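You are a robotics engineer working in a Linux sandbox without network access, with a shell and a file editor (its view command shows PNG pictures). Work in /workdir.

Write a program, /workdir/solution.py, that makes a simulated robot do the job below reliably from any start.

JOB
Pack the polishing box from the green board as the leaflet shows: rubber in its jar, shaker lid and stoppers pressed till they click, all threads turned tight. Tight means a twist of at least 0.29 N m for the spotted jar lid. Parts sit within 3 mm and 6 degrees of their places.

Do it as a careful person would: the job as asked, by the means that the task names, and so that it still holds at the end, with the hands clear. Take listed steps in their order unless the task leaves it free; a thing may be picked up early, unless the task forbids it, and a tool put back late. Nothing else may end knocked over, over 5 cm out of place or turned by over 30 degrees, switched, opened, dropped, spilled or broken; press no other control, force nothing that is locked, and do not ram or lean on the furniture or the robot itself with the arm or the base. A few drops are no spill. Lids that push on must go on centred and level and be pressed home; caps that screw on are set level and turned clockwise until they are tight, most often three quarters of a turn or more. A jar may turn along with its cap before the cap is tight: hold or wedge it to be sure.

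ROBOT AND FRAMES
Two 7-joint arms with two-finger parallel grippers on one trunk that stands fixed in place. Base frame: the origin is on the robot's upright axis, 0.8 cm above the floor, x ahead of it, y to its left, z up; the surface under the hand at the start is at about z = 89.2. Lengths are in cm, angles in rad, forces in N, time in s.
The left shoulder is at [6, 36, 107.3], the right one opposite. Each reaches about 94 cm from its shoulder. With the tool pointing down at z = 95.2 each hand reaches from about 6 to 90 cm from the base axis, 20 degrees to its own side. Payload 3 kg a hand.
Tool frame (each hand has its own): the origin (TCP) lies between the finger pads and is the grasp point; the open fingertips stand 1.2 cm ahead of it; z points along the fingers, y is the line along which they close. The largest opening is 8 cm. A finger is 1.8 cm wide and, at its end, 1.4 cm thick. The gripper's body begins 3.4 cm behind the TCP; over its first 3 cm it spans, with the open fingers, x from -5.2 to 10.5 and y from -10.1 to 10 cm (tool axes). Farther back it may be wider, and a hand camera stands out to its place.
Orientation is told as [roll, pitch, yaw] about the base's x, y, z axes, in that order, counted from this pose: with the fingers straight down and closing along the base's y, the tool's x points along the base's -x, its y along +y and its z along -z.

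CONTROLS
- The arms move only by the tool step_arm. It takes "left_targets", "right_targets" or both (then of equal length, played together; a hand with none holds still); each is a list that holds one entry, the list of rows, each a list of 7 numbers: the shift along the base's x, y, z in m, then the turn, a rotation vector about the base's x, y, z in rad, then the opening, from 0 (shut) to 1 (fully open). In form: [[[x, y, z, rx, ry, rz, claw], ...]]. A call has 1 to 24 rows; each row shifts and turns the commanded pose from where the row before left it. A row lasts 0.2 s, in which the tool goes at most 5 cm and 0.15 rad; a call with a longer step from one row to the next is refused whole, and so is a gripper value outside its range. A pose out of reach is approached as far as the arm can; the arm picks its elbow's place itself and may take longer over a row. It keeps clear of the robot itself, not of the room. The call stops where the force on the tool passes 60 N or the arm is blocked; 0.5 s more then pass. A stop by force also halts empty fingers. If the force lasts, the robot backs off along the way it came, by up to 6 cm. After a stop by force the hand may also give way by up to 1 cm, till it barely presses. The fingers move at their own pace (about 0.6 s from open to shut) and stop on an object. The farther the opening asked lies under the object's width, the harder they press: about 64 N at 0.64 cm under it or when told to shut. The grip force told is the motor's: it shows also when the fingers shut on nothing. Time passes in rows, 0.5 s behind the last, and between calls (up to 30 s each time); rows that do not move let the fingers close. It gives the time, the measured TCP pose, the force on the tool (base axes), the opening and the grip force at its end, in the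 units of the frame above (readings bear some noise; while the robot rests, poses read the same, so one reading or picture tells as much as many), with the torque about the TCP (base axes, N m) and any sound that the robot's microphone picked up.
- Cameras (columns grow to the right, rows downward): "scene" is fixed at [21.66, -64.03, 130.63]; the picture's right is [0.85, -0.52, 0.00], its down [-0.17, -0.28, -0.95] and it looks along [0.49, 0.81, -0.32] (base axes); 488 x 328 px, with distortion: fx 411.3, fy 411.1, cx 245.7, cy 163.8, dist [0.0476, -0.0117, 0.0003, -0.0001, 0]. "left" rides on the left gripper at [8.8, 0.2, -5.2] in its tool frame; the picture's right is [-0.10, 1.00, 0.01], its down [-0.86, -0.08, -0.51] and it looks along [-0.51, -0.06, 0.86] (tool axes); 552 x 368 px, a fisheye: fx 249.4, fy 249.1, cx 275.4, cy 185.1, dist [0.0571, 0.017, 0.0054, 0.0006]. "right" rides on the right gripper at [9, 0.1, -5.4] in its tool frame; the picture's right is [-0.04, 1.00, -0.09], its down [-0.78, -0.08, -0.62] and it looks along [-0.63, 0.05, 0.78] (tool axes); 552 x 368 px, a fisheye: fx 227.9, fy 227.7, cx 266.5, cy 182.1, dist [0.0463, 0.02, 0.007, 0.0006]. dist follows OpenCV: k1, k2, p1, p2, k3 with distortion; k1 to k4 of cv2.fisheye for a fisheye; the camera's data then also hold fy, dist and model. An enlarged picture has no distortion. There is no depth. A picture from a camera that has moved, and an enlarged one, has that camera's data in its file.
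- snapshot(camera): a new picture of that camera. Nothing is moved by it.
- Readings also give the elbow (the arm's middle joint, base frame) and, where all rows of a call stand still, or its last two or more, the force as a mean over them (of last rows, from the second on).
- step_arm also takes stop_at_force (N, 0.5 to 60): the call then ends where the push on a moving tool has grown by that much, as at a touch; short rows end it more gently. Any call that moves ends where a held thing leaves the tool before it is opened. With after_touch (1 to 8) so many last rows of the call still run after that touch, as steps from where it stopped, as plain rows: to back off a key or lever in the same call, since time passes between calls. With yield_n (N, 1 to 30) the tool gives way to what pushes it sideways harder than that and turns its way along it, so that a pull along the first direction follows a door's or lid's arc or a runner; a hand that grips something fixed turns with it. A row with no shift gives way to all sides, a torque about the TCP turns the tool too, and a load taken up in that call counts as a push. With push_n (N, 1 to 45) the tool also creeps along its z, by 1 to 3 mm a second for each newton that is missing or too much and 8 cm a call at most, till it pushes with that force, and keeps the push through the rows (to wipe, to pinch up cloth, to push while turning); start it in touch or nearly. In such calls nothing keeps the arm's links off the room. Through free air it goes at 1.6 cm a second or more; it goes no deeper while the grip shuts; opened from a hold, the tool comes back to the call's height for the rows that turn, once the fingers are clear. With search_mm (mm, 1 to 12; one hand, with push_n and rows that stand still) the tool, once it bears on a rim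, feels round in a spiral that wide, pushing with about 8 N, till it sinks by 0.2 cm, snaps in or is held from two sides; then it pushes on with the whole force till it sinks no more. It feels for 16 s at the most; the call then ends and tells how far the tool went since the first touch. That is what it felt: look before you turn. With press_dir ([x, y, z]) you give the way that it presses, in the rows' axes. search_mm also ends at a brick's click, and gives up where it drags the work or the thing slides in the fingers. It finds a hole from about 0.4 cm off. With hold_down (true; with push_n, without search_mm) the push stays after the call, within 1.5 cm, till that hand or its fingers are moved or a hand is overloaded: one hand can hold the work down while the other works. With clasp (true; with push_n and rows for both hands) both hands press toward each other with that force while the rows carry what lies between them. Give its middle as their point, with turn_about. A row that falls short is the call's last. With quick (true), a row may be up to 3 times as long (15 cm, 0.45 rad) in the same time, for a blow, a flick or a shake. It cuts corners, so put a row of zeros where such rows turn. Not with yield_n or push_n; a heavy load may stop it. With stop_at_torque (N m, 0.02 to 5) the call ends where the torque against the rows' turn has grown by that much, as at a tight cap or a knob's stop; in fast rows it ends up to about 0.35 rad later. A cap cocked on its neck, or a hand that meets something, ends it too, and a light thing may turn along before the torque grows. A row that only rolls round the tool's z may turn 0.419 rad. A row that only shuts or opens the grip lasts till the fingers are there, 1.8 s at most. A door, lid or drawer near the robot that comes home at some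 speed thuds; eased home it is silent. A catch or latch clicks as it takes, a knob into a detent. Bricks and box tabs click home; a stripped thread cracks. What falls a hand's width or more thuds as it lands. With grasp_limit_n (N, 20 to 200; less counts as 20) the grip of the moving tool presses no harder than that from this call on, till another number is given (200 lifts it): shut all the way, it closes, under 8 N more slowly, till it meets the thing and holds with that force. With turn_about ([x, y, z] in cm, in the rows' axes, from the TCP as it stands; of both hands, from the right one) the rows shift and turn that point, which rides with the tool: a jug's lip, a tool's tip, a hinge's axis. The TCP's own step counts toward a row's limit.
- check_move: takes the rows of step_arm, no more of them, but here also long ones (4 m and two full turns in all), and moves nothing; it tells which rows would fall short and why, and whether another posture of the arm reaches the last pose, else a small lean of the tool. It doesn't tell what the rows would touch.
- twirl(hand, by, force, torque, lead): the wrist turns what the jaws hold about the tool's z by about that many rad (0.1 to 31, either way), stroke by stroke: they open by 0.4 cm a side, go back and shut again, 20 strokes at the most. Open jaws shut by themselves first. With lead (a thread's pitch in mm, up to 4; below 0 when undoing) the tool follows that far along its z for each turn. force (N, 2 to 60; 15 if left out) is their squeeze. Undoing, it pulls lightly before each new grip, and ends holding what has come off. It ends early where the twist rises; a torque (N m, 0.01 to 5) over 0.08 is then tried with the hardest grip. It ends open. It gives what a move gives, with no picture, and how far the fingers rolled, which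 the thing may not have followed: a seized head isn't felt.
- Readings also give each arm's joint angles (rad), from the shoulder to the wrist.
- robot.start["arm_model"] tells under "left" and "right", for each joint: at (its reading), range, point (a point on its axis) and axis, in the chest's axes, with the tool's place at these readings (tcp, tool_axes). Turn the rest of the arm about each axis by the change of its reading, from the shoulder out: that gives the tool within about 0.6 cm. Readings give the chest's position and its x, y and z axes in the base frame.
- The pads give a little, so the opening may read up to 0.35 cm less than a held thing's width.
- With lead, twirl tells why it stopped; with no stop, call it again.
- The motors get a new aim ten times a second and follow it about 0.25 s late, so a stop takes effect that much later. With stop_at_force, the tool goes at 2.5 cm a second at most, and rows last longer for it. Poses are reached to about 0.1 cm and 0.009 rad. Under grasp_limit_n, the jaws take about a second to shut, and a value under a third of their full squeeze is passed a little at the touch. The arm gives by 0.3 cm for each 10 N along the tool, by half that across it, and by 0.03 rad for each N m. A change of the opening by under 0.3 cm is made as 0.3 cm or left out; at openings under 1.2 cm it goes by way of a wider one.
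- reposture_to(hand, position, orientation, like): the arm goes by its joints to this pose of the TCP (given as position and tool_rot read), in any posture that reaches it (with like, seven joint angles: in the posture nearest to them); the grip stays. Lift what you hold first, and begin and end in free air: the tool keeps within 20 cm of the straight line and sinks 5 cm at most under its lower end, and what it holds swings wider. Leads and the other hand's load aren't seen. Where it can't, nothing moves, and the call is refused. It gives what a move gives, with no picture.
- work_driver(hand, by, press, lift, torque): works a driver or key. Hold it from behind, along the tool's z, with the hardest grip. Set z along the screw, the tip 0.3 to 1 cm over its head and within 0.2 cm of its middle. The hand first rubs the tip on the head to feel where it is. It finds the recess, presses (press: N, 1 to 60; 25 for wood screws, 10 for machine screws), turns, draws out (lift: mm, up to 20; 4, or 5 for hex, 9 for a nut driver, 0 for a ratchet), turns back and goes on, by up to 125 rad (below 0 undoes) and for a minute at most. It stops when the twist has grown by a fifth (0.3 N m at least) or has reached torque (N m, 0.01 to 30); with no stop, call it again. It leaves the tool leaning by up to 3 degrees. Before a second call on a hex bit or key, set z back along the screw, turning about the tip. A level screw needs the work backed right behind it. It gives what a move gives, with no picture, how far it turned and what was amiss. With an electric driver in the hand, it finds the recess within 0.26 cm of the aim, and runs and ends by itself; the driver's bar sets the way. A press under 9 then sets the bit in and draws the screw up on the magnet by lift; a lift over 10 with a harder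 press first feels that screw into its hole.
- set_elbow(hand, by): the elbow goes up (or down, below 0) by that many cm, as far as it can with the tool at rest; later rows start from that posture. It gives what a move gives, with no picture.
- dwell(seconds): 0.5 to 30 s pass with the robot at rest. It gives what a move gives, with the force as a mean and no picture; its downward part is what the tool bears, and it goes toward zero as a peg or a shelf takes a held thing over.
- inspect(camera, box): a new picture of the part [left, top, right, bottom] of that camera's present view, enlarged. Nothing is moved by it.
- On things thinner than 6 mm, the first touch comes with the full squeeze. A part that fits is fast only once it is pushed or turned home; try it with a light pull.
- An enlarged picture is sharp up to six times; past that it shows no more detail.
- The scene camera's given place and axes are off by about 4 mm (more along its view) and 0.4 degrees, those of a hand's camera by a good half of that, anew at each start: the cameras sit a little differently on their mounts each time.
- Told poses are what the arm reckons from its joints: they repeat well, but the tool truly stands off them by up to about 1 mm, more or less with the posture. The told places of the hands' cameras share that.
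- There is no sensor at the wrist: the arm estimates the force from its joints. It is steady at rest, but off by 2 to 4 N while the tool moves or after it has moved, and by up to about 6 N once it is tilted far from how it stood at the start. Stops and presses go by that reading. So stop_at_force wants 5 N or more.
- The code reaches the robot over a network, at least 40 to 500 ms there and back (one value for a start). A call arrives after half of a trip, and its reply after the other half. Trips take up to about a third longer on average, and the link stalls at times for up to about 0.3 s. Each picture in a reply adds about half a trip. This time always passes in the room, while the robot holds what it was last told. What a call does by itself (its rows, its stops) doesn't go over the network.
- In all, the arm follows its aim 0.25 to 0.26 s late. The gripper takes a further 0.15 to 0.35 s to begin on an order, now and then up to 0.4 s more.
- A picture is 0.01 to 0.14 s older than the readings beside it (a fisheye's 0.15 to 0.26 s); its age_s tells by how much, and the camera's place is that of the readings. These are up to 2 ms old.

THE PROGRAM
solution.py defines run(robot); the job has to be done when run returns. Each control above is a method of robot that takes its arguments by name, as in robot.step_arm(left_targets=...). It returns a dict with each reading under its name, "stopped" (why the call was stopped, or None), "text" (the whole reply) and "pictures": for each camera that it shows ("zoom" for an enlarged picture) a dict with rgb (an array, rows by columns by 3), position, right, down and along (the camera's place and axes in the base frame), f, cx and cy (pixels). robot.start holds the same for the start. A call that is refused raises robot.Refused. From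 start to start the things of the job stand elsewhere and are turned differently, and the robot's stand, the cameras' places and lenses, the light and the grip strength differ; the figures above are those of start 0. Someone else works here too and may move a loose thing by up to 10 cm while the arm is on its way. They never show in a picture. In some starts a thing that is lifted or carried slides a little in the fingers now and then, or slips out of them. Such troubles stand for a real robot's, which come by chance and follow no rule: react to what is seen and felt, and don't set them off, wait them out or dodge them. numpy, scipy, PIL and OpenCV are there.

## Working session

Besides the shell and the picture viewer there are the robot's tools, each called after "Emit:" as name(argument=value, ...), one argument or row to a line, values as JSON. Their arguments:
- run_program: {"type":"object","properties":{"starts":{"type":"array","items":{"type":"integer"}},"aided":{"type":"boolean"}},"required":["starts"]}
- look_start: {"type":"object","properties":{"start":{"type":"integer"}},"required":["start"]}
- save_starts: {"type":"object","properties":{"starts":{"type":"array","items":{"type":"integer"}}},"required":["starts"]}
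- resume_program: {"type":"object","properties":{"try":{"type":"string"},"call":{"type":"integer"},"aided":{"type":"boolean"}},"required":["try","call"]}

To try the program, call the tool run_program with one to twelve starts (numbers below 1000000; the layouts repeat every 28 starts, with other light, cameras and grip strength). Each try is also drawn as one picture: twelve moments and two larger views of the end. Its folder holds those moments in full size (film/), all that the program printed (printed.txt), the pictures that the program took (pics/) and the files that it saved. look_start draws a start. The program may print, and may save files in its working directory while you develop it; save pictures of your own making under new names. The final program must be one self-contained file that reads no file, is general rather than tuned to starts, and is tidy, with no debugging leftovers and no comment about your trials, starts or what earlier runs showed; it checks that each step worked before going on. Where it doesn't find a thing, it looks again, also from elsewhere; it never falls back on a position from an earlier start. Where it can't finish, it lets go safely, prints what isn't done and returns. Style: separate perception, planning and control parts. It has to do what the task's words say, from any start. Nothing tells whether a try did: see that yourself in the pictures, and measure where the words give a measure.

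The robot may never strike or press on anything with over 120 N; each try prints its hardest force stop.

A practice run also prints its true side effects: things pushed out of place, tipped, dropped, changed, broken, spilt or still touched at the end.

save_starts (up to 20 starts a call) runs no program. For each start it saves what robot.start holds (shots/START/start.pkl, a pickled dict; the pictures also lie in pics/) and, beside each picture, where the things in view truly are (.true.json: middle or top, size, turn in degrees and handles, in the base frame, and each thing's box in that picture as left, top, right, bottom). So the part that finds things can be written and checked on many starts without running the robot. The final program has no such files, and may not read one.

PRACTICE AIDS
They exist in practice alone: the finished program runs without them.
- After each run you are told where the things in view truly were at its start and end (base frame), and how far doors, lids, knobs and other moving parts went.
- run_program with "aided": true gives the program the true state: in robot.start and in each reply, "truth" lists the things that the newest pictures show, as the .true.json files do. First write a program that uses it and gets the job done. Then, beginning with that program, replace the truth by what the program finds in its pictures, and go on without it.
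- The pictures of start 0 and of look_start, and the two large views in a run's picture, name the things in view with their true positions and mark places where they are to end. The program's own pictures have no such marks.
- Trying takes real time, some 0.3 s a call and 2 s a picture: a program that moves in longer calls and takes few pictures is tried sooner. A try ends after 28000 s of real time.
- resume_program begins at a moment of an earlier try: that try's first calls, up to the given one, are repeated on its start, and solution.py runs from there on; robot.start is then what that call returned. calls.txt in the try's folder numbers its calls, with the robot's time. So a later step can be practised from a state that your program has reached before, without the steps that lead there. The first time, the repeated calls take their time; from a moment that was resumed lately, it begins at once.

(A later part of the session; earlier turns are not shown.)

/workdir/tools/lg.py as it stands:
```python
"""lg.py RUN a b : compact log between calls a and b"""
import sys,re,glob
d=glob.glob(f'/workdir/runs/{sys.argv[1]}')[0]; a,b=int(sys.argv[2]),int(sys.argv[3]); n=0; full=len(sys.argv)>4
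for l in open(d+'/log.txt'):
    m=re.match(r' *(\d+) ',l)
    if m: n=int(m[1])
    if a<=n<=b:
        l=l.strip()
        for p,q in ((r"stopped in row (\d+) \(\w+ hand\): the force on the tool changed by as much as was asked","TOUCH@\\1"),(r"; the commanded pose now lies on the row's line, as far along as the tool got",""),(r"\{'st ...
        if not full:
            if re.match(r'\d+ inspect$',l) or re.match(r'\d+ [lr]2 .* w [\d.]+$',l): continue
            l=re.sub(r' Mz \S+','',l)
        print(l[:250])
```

Emit:
run_program(
  starts=[0,1,3,4,5,6],
  aided=true,
)

```text
start 0: the program ran to its end; ended at 722 s after 391 calls; force stops 0; side effects: none; picture: runs/019_start0/film.png
truly, at the start (base frame, cm): stone polish bottle middle [74.8, -4.9, 95.3], turned 53.0 degrees; stone spirit bottle middle [70.4, -23.6, 91.2], turned 167.0 degrees; stone oil bottle middle [67.9, -2.6, 95.3], turned -139.0 degrees; small rubber jar middle [68.9, 51.0, 92.6], turned -79.0 degrees; small polishing rubber middle [77.0, 48.2, 92.0], turned -172.0 degrees; pumice shaker middle [69.9, 34.2, 92.6], turned -74.0 degrees; short polish brush middle [65.4, 44.1, 96.6], turned 174.0 degrees; shellac stick middle [58.8, -3.2, 91.1], turned 131.0 degrees; small cork block middle [50.7, -15.3, 90.5], turned 18.0 degrees; cork stopper middle [57.9, -8.5, 91.5], turned -40.0 degrees; cork stopper middle [51.1, 2.3, 90.3], turned 140.0 degrees; cork stopper middle [48.5, -5.9, 90.2], turned 2.0 degrees; spotted jar lid middle [74.4, 40.7, 91.1], turned 110.0 degrees; shaker lid middle [90.7, 38.5, 89.8], turned 155.0 degrees; fitted polishing box middle [68.5, 14.6, 92.9], turned -104.0 degrees; baize work board middle [68.7, 14.6, 91.1], turned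 -104.0 degrees
truly, at the end (base frame, cm): stone polish bottle middle [74.9, -5.0, 95.3], turned 53.0 degrees; stone spirit bottle middle [70.4, -23.6, 91.2], turned 167.0 degrees; stone oil bottle middle [68.0, -2.7, 95.3], turned -139.0 degrees; small rubber jar middle [66.0, 23.1, 96.0], turned 132.0 degrees; small polishing rubber middle [66.0, 23.2, 95.8], turned 76.0 degrees; pumice shaker middle [70.1, 34.2, 92.6], turned -75.0 degrees; short polish brush middle [65.5, 44.1, 96.6], turned 174.0 degrees; shellac stick middle [58.9, -3.2, 91.1], turned 26.0 degrees; small cork block middle [50.7, -15.3, 90.5], turned 18.0 degrees; cork stopper middle [58.0, -8.5, 91.5], turned -40.0 degrees; cork stopper middle [51.1, 2.3, 90.3], turned 140.0 degrees; cork stopper middle [48.5, -5.9, 90.2], turned 2.0 degrees; spotted jar lid middle [66.0, 23.1, 99.1], turned 55.0 degrees; shaker lid middle [90.7, 38.5, 89.8], turned 155.0 degrees
Stopped: the spotted jar lid was not found.
Not done: spotted jar lid, shaker, shaker lid, shellac stick

start 1: the program ran to its end; ended at 742 s after 419 calls; force stops 0; side effects: none; picture: runs/019_start1/film.png
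truly, at the start (base frame, cm): stone polish bottle middle [54.2, -23.7, 95.1], turned -66.0 degrees; stone spirit bottle middle [62.1, -23.9, 95.1], turned -31.0 degrees; stone oil bottle middle [59.6, -19.3, 95.1], turned -46.0 degrees; small rubber jar middle [76.5, 12.2, 93.6], turned -164.0 degrees; small polishing rubber middle [72.3, 33.1, 91.8], turned -25.0 degrees; pumice shaker middle [66.9, 16.4, 92.4], turned 35.0 degrees; short polish brush middle [65.6, 26.1, 96.5], turned -139.0 degrees; shellac stick middle [51.5, -14.6, 90.9], turned 103.0 degrees; small cork block middle [43.1, -3.9, 90.3], turned 96.0 degrees; cork stopper middle [42.0, -21.6, 91.3], turned 85.0 degrees; cork stopper middle [43.7, -30.1, 90.1], turned 109.0 degrees; cork stopper middle [57.3, -34.7, 90.1], turned 176.0 degrees; spotted jar lid middle [80.9, 24.8, 90.5], turned -180.0 degrees; shaker lid middle [88.0, 17.6, 89.6], turned 28.0 degrees; fitted polishing box middle [63.4, -0.8, 92.7], turned -114.0 degrees; baize work board middle [63.6, -0.8, 90.9], turned -114.0 degrees
truly, at the end (base frame, cm): stone polish bottle middle [55.6, -24.2, 95.1], turned -65.0 degrees; stone spirit bottle middle [63.4, -24.2, 95.1], turned -30.0 degrees; stone oil bottle middle [60.8, -19.6, 95.1], turned -44.0 degrees; small rubber jar middle [63.0, 7.7, 95.8], turned 56.0 degrees; small polishing rubber middle [63.0, 7.4, 95.6], turned -133.0 degrees; pumice shaker middle [60.2, 1.4, 95.0], turned -176.0 degrees; short polish brush middle [65.8, 25.9, 96.5], turned -137.0 degrees; shellac stick middle [52.2, -15.2, 90.9], turned 30.0 degrees; small cork block middle [43.1, -3.9, 90.3], turned 96.0 degrees; cork stopper middle [43.6, -22.6, 91.3], turned 86.0 degrees; cork stopper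 middle [43.7, -30.1, 90.1], turned 109.0 degrees; cork stopper middle [57.3, -34.7, 90.1], turned 176.0 degrees; spotted jar lid middle [63.0, 7.7, 98.9], turned -119.0 degrees; shaker lid middle [60.2, 1.4, 97.1], turned -93.0 degrees
Stopped: too many setbacks.
Not done: shellac stick, cork block, polish bottle, spirit b

start 3: the program ran to its end; ended at 2821 s after 1243 calls; force stops 0; side effects: none; picture: runs/019_start3/film.png
truly, at the start (base frame, cm): stone polish bottle middle [66.4, -21.8, 96.8], turned -93.0 degrees; stone spirit bottle middle [65.8, -41.1, 92.7], turned -19.0 degrees; stone oil bottle middle [42.1, -17.8, 92.4], turned 69.0 degrees; small rubber jar middle [72.6, 16.2, 95.3], turned 136.0 degrees; small polishing rubber middle [76.8, 29.3, 93.5], turned 159.0 degrees; pumice shaker middle [63.2, 14.2, 94.1], turned -28.0 degrees; short polish brush middle [66.8, 23.9, 98.2], turned -63.0 degrees; shellac stick middle [59.6, -21.5, 92.6], turned 12.0 degrees; small cork block middle [60.6, -26.5, 94.1], turned 172.0 degrees; cork stopper middle [52.5, -22.9, 93.4], turned 143.0 degrees; cork stopper middle [53.7, -19.1, 93.4], turned -114.0 degrees; cork stopper middle [52.2, -28.4, 93.0], turned 47.0 degrees; spotted jar lid middle [88.7, 21.2, 92.1], turned 44.0 degrees; shaker lid middle [69.2, 31.1, 91.3], turned 178.0 degrees; checked polishing rubber middle [86.1, 32.4, 93.0]; fitted polishing box middle [67.8, -3.1, 94.4], turned -107.0 degrees
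truly, at the end (base frame, cm): 
Stopped: too many setbacks.
Not done: stopper of the spirit bottle, stopper of the oil b

start 4: the program ran to its end; ended at 507 s after 261 calls; force stops 0; side effects: none; picture: runs/019_start4/film.png
truly, at the start (base frame, cm): stone polish bottle middle [81.9, -32.6, 95.6], turned 116.0 degrees; stone spirit bottle middle [98.2, -39.8, 91.4], turned 60.0 degrees; stone oil bottle middle [76.1, -29.0, 95.6], turned -77.0 degrees; small rubber jar middle [65.4, 24.7, 92.9], turned 169.0 degrees; small polishing rubber middle [80.5, 28.2, 91.1], turned -15.0 degrees; pumice shaker middle [62.2, 5.0, 92.9], turned -126.0 degrees; short polish brush middle [56.0, 15.8, 96.9], turned 59.0 degrees; shellac stick middle [70.9, -27.0, 91.3], turned 100.0 degrees; small cork block middle [76.7, -40.1, 92.5], turned -90.0 degrees; cork stopper middle [54.7, -27.5, 90.6], turned 21.0 degrees; cork stopper middle [66.4, -44.1, 90.5], turned 0.0 degrees; cork stopper middle [57.9, -26.6, 90.5], turned -47.0 degrees; spotted jar lid middle [67.4, 13.9, 91.4], turned 148.0 degrees; shaker lid middle [77.2, 16.1, 91.2], turned -60.0 degrees; checked polishing rubber middle [70.9, 30.3, 91.7]; polish dish middle [64.7, 40.6, 91.2], turned -68.0 degrees
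truly, at the end (base frame, cm): stone polish bottle middle [81.9, -32.6, 95.6], turned 116.0 degrees; stone spirit bottle middle [98.2, -39.8, 91.4], turned 60.0 degrees; stone oil bottle middle [76.1, -29.0, 95.6], turned -77.0 degrees; small rubber jar middle [66.4, -3.3, 96.3], turned 81.0 degrees; small polishing rubber middle [50.7, 8.2, 91.1], turned -62.0 degrees; pumice shaker middle [62.2, 5.0, 92.9], turned -126.0 degrees; short polish brush middle [56.0, 15.8, 96.9], turned 59.0 degrees; shellac stick middle [70.9, -27.0, 91.3], turned 65.0 degrees; small cork block middle [76.7, -40.1, 92.5], turned -90.0 degrees; cork stopper middle [54.7, -27.5, 90.6], turned 21.0 degrees; cork stopper middle [66.4, -44.1, 90.5], turned 0.0 degrees; cork stopper middle [57.9, -26.6, 90.5], turned -47.0 degrees; spotted jar lid middle [67.4, 13.9, 91.4], turned 148.0 degrees; shaker lid middle [77.2, 16.1, 91.2], turned -60.0 degrees; lid middle [75.5, 51.7, 103.6], turned -65.0 degrees; polish dish middle [64.7, 40.6, 91.2], turned -68.0 degrees
Stopped: the rubber was not found.
Not done: rubber, spotted jar lid, shaker, shaker lid, shell

start 5: the program ran to its end; ended at 999 s after 487 calls; force stops 0; side effects: none; picture: runs/019_start5/film.png
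truly, at the start (base frame, cm): stone polish bottle middle [63.6, -30.0, 95.7], turned -67.0 degrees; stone spirit bottle middle [62.3, -36.2, 95.7], turned 169.0 degrees; stone oil bottle middle [56.6, -30.1, 95.7], turned 167.0 degrees; small rubber jar middle [59.6, 18.5, 94.2], turned 153.0 degrees; small polishing rubber middle [65.4, 10.4, 93.6], turned 124.0 degrees; pumice shaker middle [50.9, 10.2, 93.0], turned -78.0 degrees; short polish brush middle [53.8, 17.2, 97.1], turned -72.0 degrees; shellac stick middle [49.6, -26.2, 91.5], turned 137.0 degrees; small cork block middle [53.2, -37.8, 93.0], turned 167.0 degrees; cork stopper middle [45.7, -23.0, 92.3], turned 178.0 degrees; cork stopper middle [40.3, -33.6, 91.9], turned 130.0 degrees; cork stopper middle [40.4, -23.0, 90.7], turned 163.0 degrees; spotted jar lid middle [78.3, 16.1, 90.9], turned -168.0 degrees; shaker lid middle [72.1, 10.1, 91.4], turned -148.0 degrees; fitted polishing box middle [57.4, -9.5, 93.3], turned -101.0 degrees; baize work board middle [57.6, -9.6, 91.5], turned -101.0 degrees
truly, at the end (base frame, cm): stone polish bottle middle [63.1, -2.3, 96.9], turned -38.0 degrees; stone spirit bottle middle [61.7, -9.5, 96.9], turned -166.0 degrees; stone oil bottle middle [60.3, -16.1, 96.9], turned -175.0 degrees; small rubber jar middle [55.0, -1.2, 96.4], turned 10.0 degrees; small polishing rubber middle [54.9, -1.0, 96.2], turned -11.0 degrees; pumice shaker middle [53.2, -7.9, 95.6], turned -100.0 degrees; short polish brush middle [59.9, -20.1, 98.2], turned -102.0 degrees; shellac stick middle [55.6, -19.2, 95.4], turned -12.0 degrees; small cork block middle [51.6, -15.3, 95.4], turned 78.0 degrees; cork stopper middle [61.7, -9.5, 101.9], turned -124.0 degrees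; cork stopper middle [63.1, -2.3, 101.9], turned 168.0 degrees; cork stopper middle [60.3, -16.1, 101.9], turned -159.0 degrees; spotted jar lid middle [55.0, -1.2, 99.5], turned 13.0 degrees; shaker lid middle [53.2, -7.9, 97.6], turned 180.0 degrees; polish dish middle [63.6, 40.5, 91.2], turned -35.0 degrees
The box is packed.

start 6: the program ran to its end; ended at 645 s after 400 calls; force stops 0; side effects: none; picture: runs/019_start6/film.png
truly, at the start (base frame, cm): stone polish bottle middle [81.8, -8.7, 96.5], turned 169.0 degrees; stone spirit bottle middle [75.7, -16.7, 96.5], turned -85.0 degrees; stone oil bottle middle [75.1, -10.2, 96.5], turned -111.0 degrees; small rubber jar middle [88.5, 23.1, 95.0], turned -93.0 degrees; small polishing rubber middle [76.2, 25.3, 94.3], turned -169.0 degrees; pumice shaker middle [70.5, 30.8, 93.8], turned -128.0 degrees; short polish brush middle [71.6, 36.0, 97.9], turned 3.0 degrees; shellac stick middle [66.7, -7.4, 92.2], turned 143.0 degrees; small cork block middle [70.6, -18.9, 93.8], turned 150.0 degrees; cork stopper middle [56.0, -13.7, 91.5], turned 111.0 degrees; cork stopper middle [59.2, 4.1, 91.5], turned -172.0 degrees; cork stopper middle [60.4, -18.9, 91.5], turned -121.0 degrees; spotted jar lid middle [83.1, 34.3, 92.3], turned -145.0 degrees; shaker lid middle [83.7, 46.9, 90.9], turned -127.0 degrees; fitted polishing box middle [75.1, 9.3, 94.1], turned -102.0 degrees; baize work board middle [75.3, 9.2, 92.3], turned -102.0 degrees
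truly, at the end (base frame, cm): stone polish bottle middle [81.8, -8.7, 96.5], turned 169.0 degrees; stone spirit bottle middle [75.8, -16.7, 96.5], turned -85.0 degrees; stone oil bottle middle [75.2, -10.2, 96.5], turned -111.0 degrees; small rubber jar middle [72.8, 17.4, 97.2], turned -148.0 degrees; small polishing rubber middle [73.0, 17.5, 96.9], turned -65.0 degrees; pumice shaker middle [70.2, 30.5, 93.8], turned -128.0 degrees; short polish brush middle [71.6, 36.0, 97.9], turned 3.0 degrees; shellac stick middle [66.7, -7.4, 92.2], turned 71.0 degrees; small cork block middle [70.6, -18.9, 93.8], turned 150.0 degrees; cork stopper middle [56.0, -13.7, 91.5], turned 111.0 degrees; cork stopper middle [59.2, 4.1, 91.5], turned -172.0 degrees; cork stopper middle [60.4, -18.9, 91.5], turned -121.0 degrees; spotted jar lid middle [72.8, 17.4, 100.2], turned 90.0 degrees; shaker lid middle [83.7, 46.9, 90.9], turned -127.0 degrees
Stopped: too many setbacks.
Not done: shaker, shaker lid, shellac stick, cork block, pol
```

```bash
cd /workdir; ./py tools/sm.py 019 | cut -c1-1500; grep -h -E "tighten|follow_box" runs/019_start[01356]/log.txt | grep -v "^ *[0-9]" | uniq | cut -c1-120 | awk '/follow/{if(p)next;p=1}/tighten/{p=0}{print}'
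```

```text
== 019_start0
. | . | 89 lid l[2,8]s !spotted jar lid did not get tight. !Stopped: spotted jar lid was not found. !Not done: spotted jar lid, shaker, shaker lid, shellac | END 391 721.8 cpu 77.815347084
== 019_start1
 doubt rubber;. | . | . | . | . | 235 stick r[3,0,45,-45] rest !shellac stick was missed. | 260 stick l[-2,0,45,-45] rest !shellac stick was missed. | 286 stick r[8,8,45,-45] rest !shellac stick was missed. | 309 stick l[1,0,45,-45] rest !shellac stick was missed. | 335 stick r[7,8,45,-45] rest !fingers did not get round shellac stick. | 353 stick r[8,8,45,-45] rest !shellac stick has shifted. | 358 stick r[8,8,45,-45] rest !fingers did not get round shellac stick. | 376 stick r[8,8,45,-45] rest !shellac stick has shifted. | 381 stick r[8,8,45,-45] rest !fingers did not get round shellac stick. | 399 stick r[8,8,45,-45] rest !fingers did not get round shellac stick. !Stopped: too many setbacks. !Not done: shellac stick, cork block, polish bottle, sp | END 419 741.5 cpu 98.27341833
== 019_start3
50 jar l[8,8] !jar is not where it was. | . | . | 105 lid l[22,38]sss F0.33 | 203 shaker r[0,0]s | 227 lid l[0,0]s | 260 stick l[0,0,45,-45] rest | 293 stick l[0,0,45,-45] rest | . | 349 block r[0,0]s? | 383 polish r[15,15]s?? | 414 spirit r[0,0,45,-45] rest | 441 spirit r[45,-45]ss?? | 473 oil r[45,-45]s?? | 501 stopper l[-7,-8]sss thud?? !stopper is not on its place. | 578 stopper l[-7,-8]sss thud?? !stopper is not on its place. | 654 stopper l[-8,-8]s | 684 stopper r[-30,68] !fingers did not get round stopper. | 710 stopper r[-30,68] !fingers did not get round stopper. | 735 stopper r[-30,68] !fingers did not get round stopper. | 760 stopper r[-30,68] !fingers did not get round stopper. | 785 stopper r[-30,68] !fingers did not get round stopper. | 810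 stopper r[-30,68] !fingers did not get round stopper. | 835 stopper r[-30,68] !fingers did not get round stopper. | 857 stopper r[-30,68] !fingers did not get round stopper. | 878 stopper r[-30,68] !fingers did not get round stopper. | 899 stopper r[-30,68] !fingers did not get round stopper. | 921 stopper r[-30,68] !fingers did not get round stopper. | 943 stopper r[-30,68] !fingers did not get round stopper. | 968 stopper r[-30,68] !fingers did not get round stopper. | 993 stopper r[-30,68] !fingers did not get round stopper. | 1018 stopper r[-30,68] !fingers did not get round stopper. | 1043 stopper r[-30,68] !fingers did not get round stopper. | 1068 stopper r[-30,68] !fingers did not get round stopper. | 1093 stopper r[-
== 019_start4
 doubt brush; doubt rubber; doubt stopper;. | 98 rubber l[-10,0,45,-45] rest | 126 rubber r[45,-45] !rubber was missed. !Stopped: rubber was not found. !Not done: rubber, spotted jar lid, shaker, shaker lid, | END 261 507.2 cpu 121.58878386
== 019_start5
. | . | . | . | . | 213 stick l[7,8,45,-45] rest | 240 stick l[7,7,45,-45] rest | . | . | . | . | . | . | . | . | 462 brush r[0,0] !The box is packed. | END 487 998.5 cpu 69.802947066
== 019_start6
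. | . | 90 lid l[0,0]s | 172 shaker l[8,8] !shaker was missed. | 194 shaker l[7,8] !shaker was missed. | 216 shaker l[7,8] !shaker was missed. | 239 shaker l[7,8] !shaker was missed. | 262 shaker l[7,8] !shaker was missed. | 285 shaker l[7,8] !shaker was missed. | 308 shaker l[7,8] !shaker was missed. | 331 shaker l[7,8] !shaker was missed. | 354 shaker l[7,8] !shaker was missed. | 377 shaker l[7,8] !shaker was missed. !Stopped: too many setbacks. !Not done: shaker, shaker lid, shellac stick, cork bloc | END 400 645.1 cpu 68.221902196
  < tighten [0.41, 0.35, 0.25, 0.2] rel 283.0
  < tighten [0.21, 0.41, 0.3, 0.29] rel 282.0
  < tighten [0.29, 0.28, 0.32, 0.18] rel 283.0
  < tighten [0.26, 0.12, 0.3, 0.22] rel 283.0
  < tighten [0.22, 0.41, 0.45, 0.36] rel 282.0
  < tighten [0.15, 0.21, 0.24, 0.3] rel 282.0
  < tighten [0.37, 0.46, 0.25, 0.33] rel 283.0
  < tighten [0.38, 0.4, 0.31, 0.32] rel 283.0
 < follow_box [68.01, 15.08, 90.43] true [68.1, 15.1, 92.9] first [68.49, 14.61, 90.43]
  < tighten [0.16, 0.54, 0.39, 0.4] rel 185.0
  < tighten [0.38, 0.09, 0.32, 0.64] rel 185.0
 < follow_box [62.99, -0.11, 90.31] true [63.0, -0.1, 92.7] first [63.43, -0.75, 90.31]
  < tighten [0.22, 0.48, 0.4, 0.36] rel 164.0
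  < tighten [0.36, 0.26, 0.45, 0.5] rel 164.0
 < follow_box [67.51, -3.0, 91.92] true [67.5, -2.9, 94.4] first [67.74, -3.13, 91.92]
  < tighten [0.66, 0.48, 0.5, 0.33] rel 3.0
  < tighten [0.39, 0.59, 0.35, 0.64] rel 3.0
 < follow_box [57.24, -9.16, 90.82] true [57.3, -9.1, 93.3] first [57.35, -9.56, 90.82]
  < tighten [0.36, 0.43, 0.39, 0.25] rel 238.0
  < tighten [0.24, 0.32, 0.2, 0.05] rel 238.0
 < follow_box [74.99, 9.45, 91.62] true [75.0, 9.5, 94.1] first [75.09, 9.21, 91.62]
```

```bash
cd /workdir && ./py tools/lg.py 019_start6 172 184 | cut -c1-200; echo; ./py tools/lg.py 019_start1 235 250| cut -c1-200; echo; ./py tools/lg.py 019_start1 335 346| cut -c1-200; echo; ./py tools/lg.py 019_start4 98 150| cut -c1-200
```

```text
< follow_box [74.99,9.45,91.62] true [75,9.5,94.1] first [75.09,9.21,91.62]
> advance =========== [shaker] call 172 t 329 cpu 37
> run shaker: [70.47,30.71,93.79] tilt 0 err [-0.13,-0.09,-0.01] tt 0 left leans [8,8] w 3.5 at [0.05,0,1.9] cost 1.5 to [70.94,10.57,96.42] SEAT
174 l14 [70.54,30.63,107.27] [0.01,0.13,-1.04] F [-1,2,-1] w 6.45
176 l7 [70.5,30.62,98.33] [0.01,0.13,-1.04] F [0,2,0] w 6.45
178 l13 [70.5,30.7,95.65] [0.01,0.13,-1.04] F [0,1,1] w 6.45 sf
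179 l3 [70.5,30.69,95.7] [0.01,0.13,-1.04] F [0,1,0] w 3.04 {grasp_limit_n: 45}
181 l3 [70.48,30.67,97.71] [0.01,0.13,-1.04] F [0,0,-1] w 5.04
182 l5 [70.49,30.67,107.17] [0.01,0.13,-1.04] F [-1,2,-1] w 5.04
! take the shaker was missed
! run the shaker was missed
PRINT Looking again: the shaker was missed.
184 l13 [67.42,11.01,117.52] [0.17,-0.18,-0.71] F [-2,1,0] w 0

235 l5 [59.24,1.8,100.75] [0,0,-1.27] F [-1,1,1] w 0
< press None shaker lid: [59.23,1.8,97.31] tilt 0 err [0.03,0,0.21] tt 0
> advance =========== [shellac stick] call 235 t 417 cpu 43
236 l24 [40.42,45.64,120.48] [0,0,-0.15] F [0,0,0] w 0
237 l4 [37.82,51.94,122.24] [0,0,0] F [0,-1,2] w 0
> run shellac stick: [51.53,-14.53,90.96] tilt 90 err [0.03,0.07,0.06] tt 90 right leans [3,0,45,-45] w 1.3 at [-1.15,0,2.5] cost 7.9 to [45.62,5.95,89.76] rest
239 r23 [50.11,-11.23,106.17] [-0.05,0.01,1.23] F [-1,0,0] w 8.01
241 r9 [50.07,-11.19,93.99] [-0.05,0.01,1.23] F [-1,1,0] w 8.01
244 r13 [50.14,-11.39,91.98] [-0.05,0.01,1.23] F [-1,0,0] w 8.01 sf
245 r3 [50.02,-11.27,91.99] [-0.05,0.02,1.21] F [-7,2,2] w 4.48 {grasp_limit_n: 45}  jar@[62.5,7.9,95.8] y55 t0 shellac stick@[50.6,-14.3,90.9] y-38 t90 spotted jar lid@[62.5,7.9,98.9] y-120 t0
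247 r3 [50.02,-11.29,93.94] [-0.06,0.02,1.22] F [-1,2,-1] w 6.37
248 r7 [50.05,-11.3,106.09] [-0.06,0.01,1.22] F [0,0,0] w 6.37
! take the shellac stick was missed
! run the shellac stick was missed
PRINT Looking again: the shellac stick was missed.
250 r11 [56.66,-1.99,116.58] [-0.21,-0.13,1.06] F [-1,2,-1] w 0

< locate shellac stick: [52.09,-15.17,90.95] tilt 90 err [-0.11,0.03,0.05] tt 90
> advance =========== [shellac stick] call 335 t 608 cpu 67
> run shellac stick: [52.09,-15.17,90.95] tilt 90 err [-0.11,0.03,0.05] tt 90 right leans [7,8,45,-45] w 1.3 at [-1.3,0,3.05] cost 6.7 to [45.62,5.95,89.76] rest
337 r10 [53.27,-12.38,106.02] [0,0.13,1.2] F [0,1,0] w 1.89
339 r9 [53.24,-12.4,93.97] [0,0.13,1.2] F [0,0,1] w 1.89
341 r10 [53.24,-12.4,92.98] [0,0.13,1.2] F [1,0,0] w 1.89 sf TOUCH@7
! take the fingers did not get round the shellac stick
! run the fingers did not get round the shellac stick
PRINT Looking again: the fingers did not get round the shellac stick.
343 r21 [57.78,-2.36,116.57] [-0.22,-0.13,1.06] F [0,1,-2] w 0
< follow_box [64,-0.36,90.31] true [64,-0.4,92.7] first [63.43,-0.75,90.31]
> locate shellac stick: [52.12,-15.19,90.94] tilt 90 err [-0.08,0.01,0.04] tt 90
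346 r9 [56.93,-7.55,112.05] [0,0.5,1.05] F [1,-1,2] w 0

< shows_in True [1.04,0.18]
< confirm jar: [66.41,-3.23,96.35] tilt 0 err [0.01,0.07,0.05] tt 0
> advance =========== [jar] call 98 t 194 cpu 50
> advance =========== [rubber] call 98 t 194 cpu 50
> run rubber: [80.3,28.19,91.18] tilt 90 err [-0.2,-0.01,0.08] tt 88 left leans [-10,0,45,-45] w 2.76 at [0.35,0,2.6] cost 8 to [48.23,10.28,91.2] rest
100 l19 [78.77,30.83,107.11] [-0.17,0,-1.76] F [0,-1,-2] w 5.74
102 l8 [81.5,30.68,95.28] [-0.17,0,-1.76] F [-1,0,-1] w 5.74
106 l18 [80.86,30.85,91.63] [-0.18,-0.04,-1.75] F [0,0,-1] w 5.74 sf
107 l3 [80.86,30.84,91.64] [-0.18,-0.04,-1.75] F [0,0,-1] w 2.64 {grasp_limit_n: 25}
< take rubber: [80.36,28.35,91.39] tilt 92 err [-0.14,0.25,0.29] tt 88
108 l14 [80.22,30.92,101.94] [-0.18,-0.04,-1.75] F [0,0,-1] w 2.64   rubber@[79.9,28.1,101.4] y-16 t88
109 l24 [46.03,11.51,93.96] [0,0,-0.53] F [0,-1,1] w 2.64   rubber@[48.5,10.4,93.3] y49 t85
< regard rubber: [48.22,10.24,93.61] tilt 90 err [-0.28,-0.16,0.31] tt 85 match 0.13
< sighted_place [0,0,0]
112 l5 [46.04,11.52,92.42] [0,0,-0.52] F [0,-1,0] w 2.64   rubber@[48.5,10.4,91.8] y49 t85
< regard rubber: [48.23,10.25,92.07] tilt 90 err [-0.27,-0.15,0.27] tt 85 match 0.11
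< sighted_place [0,0,0]
> lower [46.03,11.55,91.53]
114 l12 [45.95,11.58,91.75] [0,0,-0.53] F [0,0,0] w 2.64 sf TOUCH@6 rubber@[48.4,10.5,91.2] y53 t87
< lower True left 0.22
115 l2 [46.06,11.54,91.77] [0,0,-0.53] F [0,1,-1] w 4.62   rubber@[48.7,10.9,91.1] y56 t88
116 l3 [46.04,11.56,93.76] [0,0,-0.53] F [0,0,-1] w 4.62
117 l7 [46,11.6,106.39] [0,0,-0.53] F [0,1,0] w 4.62
< run rubber: [48.23,10.28,91.2] tilt 90 err [-0.47,-0.62,0.1] tt 88
> locate rubber: [48.23,10.28,91.2] tilt 90 err [-0.47,-0.62,0.1] tt 88
119 l9 [52.02,2.72,112.1] [0,0.5,-1.05] F [1,1,-4] w 0.46
122 l10 [41.64,13.06,112.6] [0.25,-0.04,-1.4] F [0,-2,0] w 0
125 l9 [39.15,-0.96,108.65] [0.54,0.55,-1.24] F [2,-1,-3] w 0
< locate rubber: [48.69,10.69,91.19] tilt 90 err [-0.01,-0.21,0.09] tt 88
> advance =========== [rubber] call 126 t 240 cpu 59
127 l24 [38.03,51.89,122.26] [0,0,0] F [0,0,0] w 0
> run rubber: [48.69,10.69,91.19] tilt 90 err [-0.01,-0.21,0.09] tt 88 right leans [45,-45] w 2.76 at [-0.25,0,3.15] cost 5.3 to [66.41,-3.23,95.98] SEAT
129 r24 [44.32,1.4,107.5] [-0.32,0.57,2.08] F [0,-1,0] w 5.74
130 r7 [45.98,12.29,106.77] [0,0.79,2.62] F [-1,-2,-1] w 5.74
132 r8 [45.95,12.24,95.23] [-0.01,0.79,2.62] F [-1,0,0] w 5.74
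135 r18 [45.92,12.34,91.82] [0,0.66,2.63] F [0,-2,0] w 5.74 sf
136 r3 [45.92,12.33,91.82] [0,0.66,2.63] F [0,-2,0] w 0 {grasp_limit_n: 25}  rubber@[50.7,8.2,91.1] y-62 t88
138 r3 [45.9,12.36,93.8] [0,0.66,2.63] F [-1,-1,-1] w 2.01
139 r7 [45.92,12.31,106.54] [0.01,0.66,2.63] F [0,0,-2] w 2.01
! take the rubber was missed
! run the rubber was missed
PRINT Looking again: the rubber was missed.
141 r24 [61.31,-8.38,116.31] [-0.26,-0.14,0.94] F [0,-1,0] w 0
142 r6 [63.32,-11.05,116.69] [-0.17,-0.19,0.71] F [-1,0,0] w 0
< follow_box [71.49,-9.6,90.75] true [71.5,-9.6,93.2] first [71.54,-9.55,90.75]
> locate rubber: [48.57,10.79,91.16] tilt 83 err [-2.13,2.59,0.06] tt 88
144 r22 [37.89,-52.09,122.28] [0,0,0] F [1,-1,0] w 0
146 l22 [57.07,10.04,112.04] [0,0.5,0] F [-1,2,0] w 0
149 l9 [48.56,16.05,112.95] [-0.25,0.05,-0.35] F [0,1,1] w 0
```

```bash
cd /workdir && grep -A16 "< survey" runs/019_start3/log.txt | cut -c1-130 | head -8; ./py tools/lg.py 019_start3 501 540 | cut -c1-260
```

```text
< survey box [67.74, -3.13, 91.92] -107.5 true [([67.8, -3.1, 94.4], -107.0)] clutter 5280
spirit bottle: [65.67, -41.22, 92.71] tilt 90 err [-0.13, -0.12, 0.01] true tilt 90
oil bottle: [42.02, -17.85, 92.42] tilt 90 err [-0.08, -0.05, 0.02] true tilt 90
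polish bottle: [66.34, -21.9, 96.84] tilt 0 err [-0.06, -0.1, 0.04] true tilt 0
spotted jar lid: [88.6, 21.1, 92.15] tilt 17 err [-0.1, -0.1, 0.05] true tilt 15
cork block: [60.57, -26.59, 94.12] tilt 0 err [-0.03, -0.09, 0.02] true tilt 0
shellac stick: [59.61, -21.54, 92.57] tilt 90 err [0.01, -0.04, -0.03] true tilt 90
shaker: [63.1, 14.2, 94.1] tilt 0 err [-0.1, 0.0, 0.0] true tilt 0
< shows_in False [0.19,0.21]
< confirm oil bottle: [69.7,-10.27,98.02] tilt 0 err [0.2,0.73,0.02] tt 0
> advance =========== [oil bottle] call 501 t 989 cpu 91
> advance =========== [stopper of the polish bottle,stopper of the spirit bottle,stopper of the oil bottle] call 501 t 989 cpu 91
502 r24 [38.95,-49.74,122.1] [-0.03,-0.02,0.05] F [0,-1,0] w 0
> run stopper: [52.46,-22.99,93.42] tilt 0 err [-0.04,-0.09,0.02] tt 0 left leans [-7,-8] w 2.1 at [-0.05,0,1.55] cost 1.6 to [74.17,2.99,103.22] SEAT
505 l24 [48.61,-2.46,107.66] [-0.06,-0.07,-1.78] F [0,2,-1] w 5.07
506 l11 [52.54,-22.92,107.57] [0,-0.13,-2.44] F [0,1,-1] w 5.07
508 l8 [52.57,-22.91,96.85] [0,-0.13,-2.44] F [-1,1,-1] w 5.07
511 l13 [52.43,-22.92,94.94] [0,-0.14,-2.45] F [-1,1,-1] w 5.07 sf
512 l3 [52.43,-22.92,94.94] [0,-0.14,-2.45] F [0,1,-1] w 1.92 {grasp_limit_n: 45}
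< take stopper: [52.45,-22.96,93.42] tilt 0 err [-0.05,-0.06,0.02] tt 0
513 l6 [52.42,-22.95,98.45] [0,-0.14,-2.45] F [0,1,-2] w 1.92   stopper0@[52.5,-22.9,96.9] y143 t0
514 l22 [74.24,3.01,107.87] [0,-0.13,-0.68] F [0,0,-2] w 1.92   stopper0@[74.2,3.1,106.4] y-116 t0
< regard stopper: [74.37,2.94,106.23] tilt 0 err [0.17,-0.16,-0.17] tt 0 match 1.15
< sighted_place [-0.03,0.15,0]
516 l4 [74.04,3.21,106.57] [0,-0.13,-0.68] F [1,0,0] w 1.92   stopper0@[74,3.3,105.1] y-116 t0
< regard stopper: [74.2,3.13,104.91] tilt 0 err [0.2,-0.17,-0.19] tt 0 match 1.10
< sighted_place [0,0,0]
519 l2 [74.03,3.08,106.59] [0,-0.14,-0.68] F [0,0,-2] w 1.92   stopper0@[74,3.1,105.1] y-116 t0
> lower [74,3.08,104.88]
520 l19 [74.03,3.05,105.54] [0,-0.14,-0.68] F [-1,1,0] w 1.92 sf TOUCH@11 stopper0@[74,3.1,104] y-116 t0
521 l4 [74.29,3.43,105.45] [0,-0.14,-0.68] F [-1,1,6] w 1.94 {push_n: 12,search_mm: 4} went: [0.29,0.4,-0.08] stopper0@[74.3,3.5,104] y-116 t1
522 l12 [74.3,3.44,105.45] [0,-0.14,-0.68] F [0,1,0] w 1.94 sf TOUCH@5
523 l4 [74.29,3.4,105.53] [0,-0.14,-0.68] F [2,3,10] w 1.94 {push_n: 12,search_mm: 4} went: [-0.01,-0.04,0.07] polish bottle@[73.7,2.3,98.1] y58 t2
524 l13 [74.31,3.35,105.43] [0,-0.14,-0.67] F [0,0,-1] w 1.94 sf TOUCH@6 polish bottle@[73.8,2.4,98] y58 t0
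525 l4 [74.63,3.78,104.39] [-0.01,-0.14,-0.67] F [0,2,0] w 1.94 {push_n: 12,search_mm: 4} went: [0.36,0.48,-1.05]|it sank and bears again,or is held from two sides
< lower True left -0.49
526 l2 [74.62,3.78,104.38] [-0.01,-0.14,-0.67] F [1,2,0] w 3.93  heard: thud
527 l3 [74.61,3.82,106.33] [-0.01,-0.14,-0.67] F [0,1,-1] w 3.93
528 l1 [74.62,3.85,107.59] [-0.01,-0.14,-0.67] F [-1,0,0] w 3.93
< run stopper: [74.17,2.99,103.22] tilt 0 err [-0.43,-0.81,0.22] tt 1
< shows_in False [0.26,0.26]
531 l22 [66.36,-0.32,124.25] [0.1,0.49,-2.42] F [1,1,-1] w 0
534 l8 [66.63,10.62,123.19] [0.47,0.17,-2.4] F [0,0,-1] w 0
537 l9 [61.34,-2.27,121.15] [0.44,0.63,-1.95] F [1,1,0] w 0
< shows_in False [0.24,0.24]
< confirm stopper: [74.17,2.99,103.22] tilt 0 err [-0.43,-0.81,0.22] tt 1
> advance =========== [stopper of the polish bottle,stopper of the spirit bottle,stopper of the oil bottle] call 538 t 1099 cpu 101
> press stopper: [74.17,2.99,103.22] tilt 0 err [-0.43,-0.81,0.22] tt 1
540 l10 [74.14,3.01,107.09] [0,0,-1.2] F [1,-1,-3] w 0
```

```bash
cd /workdir && grep -n -E "polishing box@|work board@" runs/019_start3/log.txt | sed -E 's/ (jar|rubber|spotted|shaker|stopper|cork|shellac|polish b|spirit|oil|brush)[a-z0-9 ]*@[^t]*t[0-9]+//g' | cut -c1-300; ./py tools/lg.py 019_start3 116 150 | cut -c1-220 | grep -v sighted;  ./py tools/lg.py 019_start3 215 226 | cut -c1-220
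```

```text
158:   124 260s l4 [65.81, 4.65, 101.82] [0.01, 0.67, -1.68] F [1.0, 0.0, 5.0] Mz -0.04 w 5.51 {'push_n': 12, 'search_mm': 4} the left tool went since the first touch: [-0.43, -0.24, -0.01] fitted polishing box@[67.6, -3.2, 94.4] y-106.0 t0
160:   126 279s l4 [65.85, 4.84, 101.87] [0.0, 0.68, -1.71] F [-4.0, -5.0, 6.0] Mz 0.04 w 5.49 {'push_n': 12, 'search_mm': 4} the left tool went since the first touch: [0.03, 0.15, 0.05] fitted polishing box@[67.4, -3.4, 94.4] y-106.0 t0
167:  130 283s l2 [66.26, 4.87, 103.2] [0.0, 0.68, -1.71] F [-5.0, 0.0, -4.0] Mz 0.01 w 5.49   fitted polishing box@[67.6, -3.3, 94.4] y-107.0 t0
244:   198 395s l4 [66.41, 5.3, 101.68] [-0.03, -0.01, 0.24] F [-1.0, -8.0, 7.0] Mz 0.02 w 5.44 {'push_n': 6.0}  fitted polishing box@[67.5, -2.9, 94.4] y-108.0 t0
478:   370 726s r4 [60.81, -9.24, 98.7] [0.0, -0.01, 1.25] F [0.0, -2.0, 7.0] Mz -0.05 w 2.5 {'push_n': 12, 'search_mm': 4} the right tool went since the first touch: [-0.25, -0.77, -0.04] fitted polishing box@[67.2, -3.7, 94.4] y-108.0 t0
< regard spotted jar lid: [66.39,4.83,104.02] tilt 0 err [-0.01,0.13,0.32] tt 3 match 1.16
117 l5 [66.25,4.61,103.08] [0,0.67,-1.7] F [0,1,-2] w 5.51   spotted jar lid@[66.3,4.7,102.1] y100 t3
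118 l2 [66.11,4.62,103.19] [0,0.67,-1.7] F [0,1,-2] w 5.51   spotted jar lid@[66.1,4.8,102.2] y100 t3
< regard spotted jar lid: [66.21,4.89,102.53] tilt 0 err [0.01,0.09,0.33] tt 3 match 1.03
> lower [66.17,4.7,101.54]
121 l18 [66.18,4.66,102.7] [0,0.67,-1.7] F [-1,0,0] w 5.51 sf TOUCH@5 spotted jar lid@[66.2,4.8,101.7] y100 t2
122 l4 [66.25,4.9,101.83] [0.01,0.68,-1.7] F [0,0,-1] w 5.51 {push_n: 12,search_mm: 4} went: [0.03,0.21,-0.81]|it sank and bears again,or is held from two sides
123 l10 [66.24,4.89,101.82] [0.01,0.68,-1.7] F [1,0,-1] w 5.51 sf TOUCH@4
124 l4 [65.81,4.65,101.82] [0.01,0.67,-1.68] F [1,0,5] w 5.51 {push_n: 12,search_mm: 4} went: [-0.43,-0.24,-0.01] jar@[65.8,4.8,97.5] y40 t0 rubber@[65.7,4.7,97.3] y132 t0 spotted jar lid@[65.8,4.8,100.9] y101 t1 fitted 
125 l9 [65.8,4.65,101.81] [0.01,0.67,-1.69] F [1,-1,-3] w 5.51 sf TOUCH@4
126 l4 [65.85,4.84,101.87] [0,0.68,-1.71] F [-4,-5,6] w 5.49 {push_n: 12,search_mm: 4} went: [0.03,0.15,0.05] jar@[65.8,4.8,97.6] y57 t3 rubber@[65.7,4.7,97.4] y149 t3 spotted jar lid@[65.9,5,100.9] y100 t3 fitted polish
< lower False left 0.33
127 l6 [65.91,4.99,103.14] [-0.01,0.68,-1.72] F [-3,-2,-2] w 5.49   jar@[65.9,4.9,98.9] y57 t4 rubber@[65.8,4.8,98.7] y149 t4 spotted jar lid@[65.9,5.1,102.2] y100 t3
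< regard spotted jar lid: [65.94,5.12,102.49] tilt 1 err [0.04,0.02,0.29] tt 3 match 1.03
129 l2 [66.2,4.86,103.15] [-0.01,0.68,-1.72] F [-6,0,-4] w 5.49   jar@[66.1,4.8,98.9] y57 t4 rubber@[66,4.7,98.6] y149 t4 spotted jar lid@[66.2,5,102.2] y100 t4
130 l2 [66.26,4.87,103.2] [0,0.68,-1.71] F [-5,0,-4] w 5.49   jar@[66.3,4.8,98.9] y57 t4 rubber@[66.2,4.7,98.7] y149 t4 fitted polishing box@[67.6,-3.3,94.4] y-107 t0
< regard spotted jar lid: [66.34,4.93,102.49] tilt 1 err [0.04,0.03,0.29] tt 3 match 1.07
134 l2 [66.06,4.4,103.24] [0.01,0.66,-1.7] F [-1,3,-4] w 5.49   jar@[66.1,4.5,99] y57 t0 rubber@[66,4.4,98.7] y149 t0 spotted jar lid@[66.1,4.5,102.3] y100 t0
137 l2 [66.02,4.46,103.27] [0.01,0.66,-1.7] F [-1,2,-4] w 5.49   rubber@[65.9,4.5,98.8] y150 t0
< regard spotted jar lid: [66.07,4.61,102.54] tilt 0 err [-0.03,0.01,0.24] tt 0 match 1.24
> lower [66.03,4.44,101.63]
139 l19 [66.02,4.47,101.79] [0.01,0.66,-1.7] F [-2,2,-3] w 5.49 sf TOUCH@14 jar@[66,4.6,97.5] y58 t0 rubber@[65.9,4.5,97.3] y150 t0 spotted jar lid@[66,4.6,100.9] y101 t0
< lower True left 0.16
141 l3 [66.02,4.45,103.79] [0.01,0.66,-1.7] F [1,1,-2] w 7.4
< run spotted jar lid: [66.31,4.86,100.9] tilt 0 err [0.31,0.26,0.1] tt 0
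< shows_in True [0.66,0.63]
< confirm spotted jar lid: [66.31,4.86,100.9] tilt 0 err [0.31,0.26,0.1] tt 0
> advance =========== [spotted jar lid] call 143 t 298 cpu 41
> screw spotted jar lid: [66.31,4.86,100.9] tilt 0 err [0.31,0.26,0.1] tt 0
145 l24 [66.25,4.67,108.35] [0.12,-0.09,0.54] F [-1,0,-1] w 7.4
146 l11 [66.31,4.75,103.48] [0,0.01,1.23] F [-1,1,-2] w 7.4
148 l7 [66.29,4.84,101.86] [0,0,1.24] F [0,0,-2] w 7.4 sf
149 l3 [66.27,4.82,101.83] [0,0,1.24] F [-1,2,0] w 5.42 {grasp_limit_n: 200}  jar@[66.2,4.6,97.6] y57 t1 rubber@[66.1,4.5,97.3] y144 t1 spotted jar lid@[66.2,4.5,100.9] y100 t1
150 l5 [66.47,4.79,101.77] [-0.01,0,0.74] F [1,-1,19] w 5.42 {push_n: 20}
215 r10 [63.29,14.13,102.36] [0,0,1.22] F [1,-2,-2] w 3.09   shaker@[63.3,14.2,100.8] y-28 t0
216 r12 [63.57,-1.32,102.58] [-0.01,-0.01,0.71] F [2,-1,0] w 3.09   shaker@[63.6,-1.2,101.1] y-57 t0
< regard shaker: [63.8,-1.11,100.86] tilt 0 err [0.2,0.09,-0.24] tt 0 match 0.78
< sighted_place [-0.05,-0.07,0]
218 r4 [63.37,-1.67,101.36] [0,-0.01,0.71] F [0,-4,0] w 3.09   shaker@[63.4,-1.6,99.8] y-57 t0
< regard shaker: [63.58,-1.45,99.7] tilt 0 err [0.18,0.15,-0.2] tt 0 match 0.87
< sighted_place [-0.07,-0.02,0]
220 r2 [63.46,-1.6,101.25] [0,0,0.71] F [0,-4,-1] w 3.09   shaker@[63.5,-1.5,99.7] y-57 t0
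221 r2 [63.32,-1.6,101.33] [0,0,0.71] F [0,-3,-2] w 3.09   shaker@[63.3,-1.5,99.8] y-57 t0
> lower [63.35,-1.6,98.38]
222 r22 [63.33,-1.64,100.23] [0,0,0.71] F [0,-1,0] w 3.09 sf TOUCH@10 shaker@[63.4,-1.6,98.7] y-57 t0
223 r4 [63.48,-1.46,98.25] [0,-0.01,0.71] F [-2,-2,0] w 3.09 {push_n: 12,search_mm: 4} went: [0.14,0.15,-2]|it sank and bears again,or is held from two sides
< lower True left -0.13
225 r3 [63.5,-1.44,100.29] [0,-0.01,0.71] F [0,-2,-1] w 5.1
226 r4 [63.51,-1.43,107.5] [0,-0.01,0.71] F [0,-3,-2] w 5.1
< run shaker: [63.62,-1.37,96.72] tilt 0 err [0.02,0.03,0.02] tt 0
```

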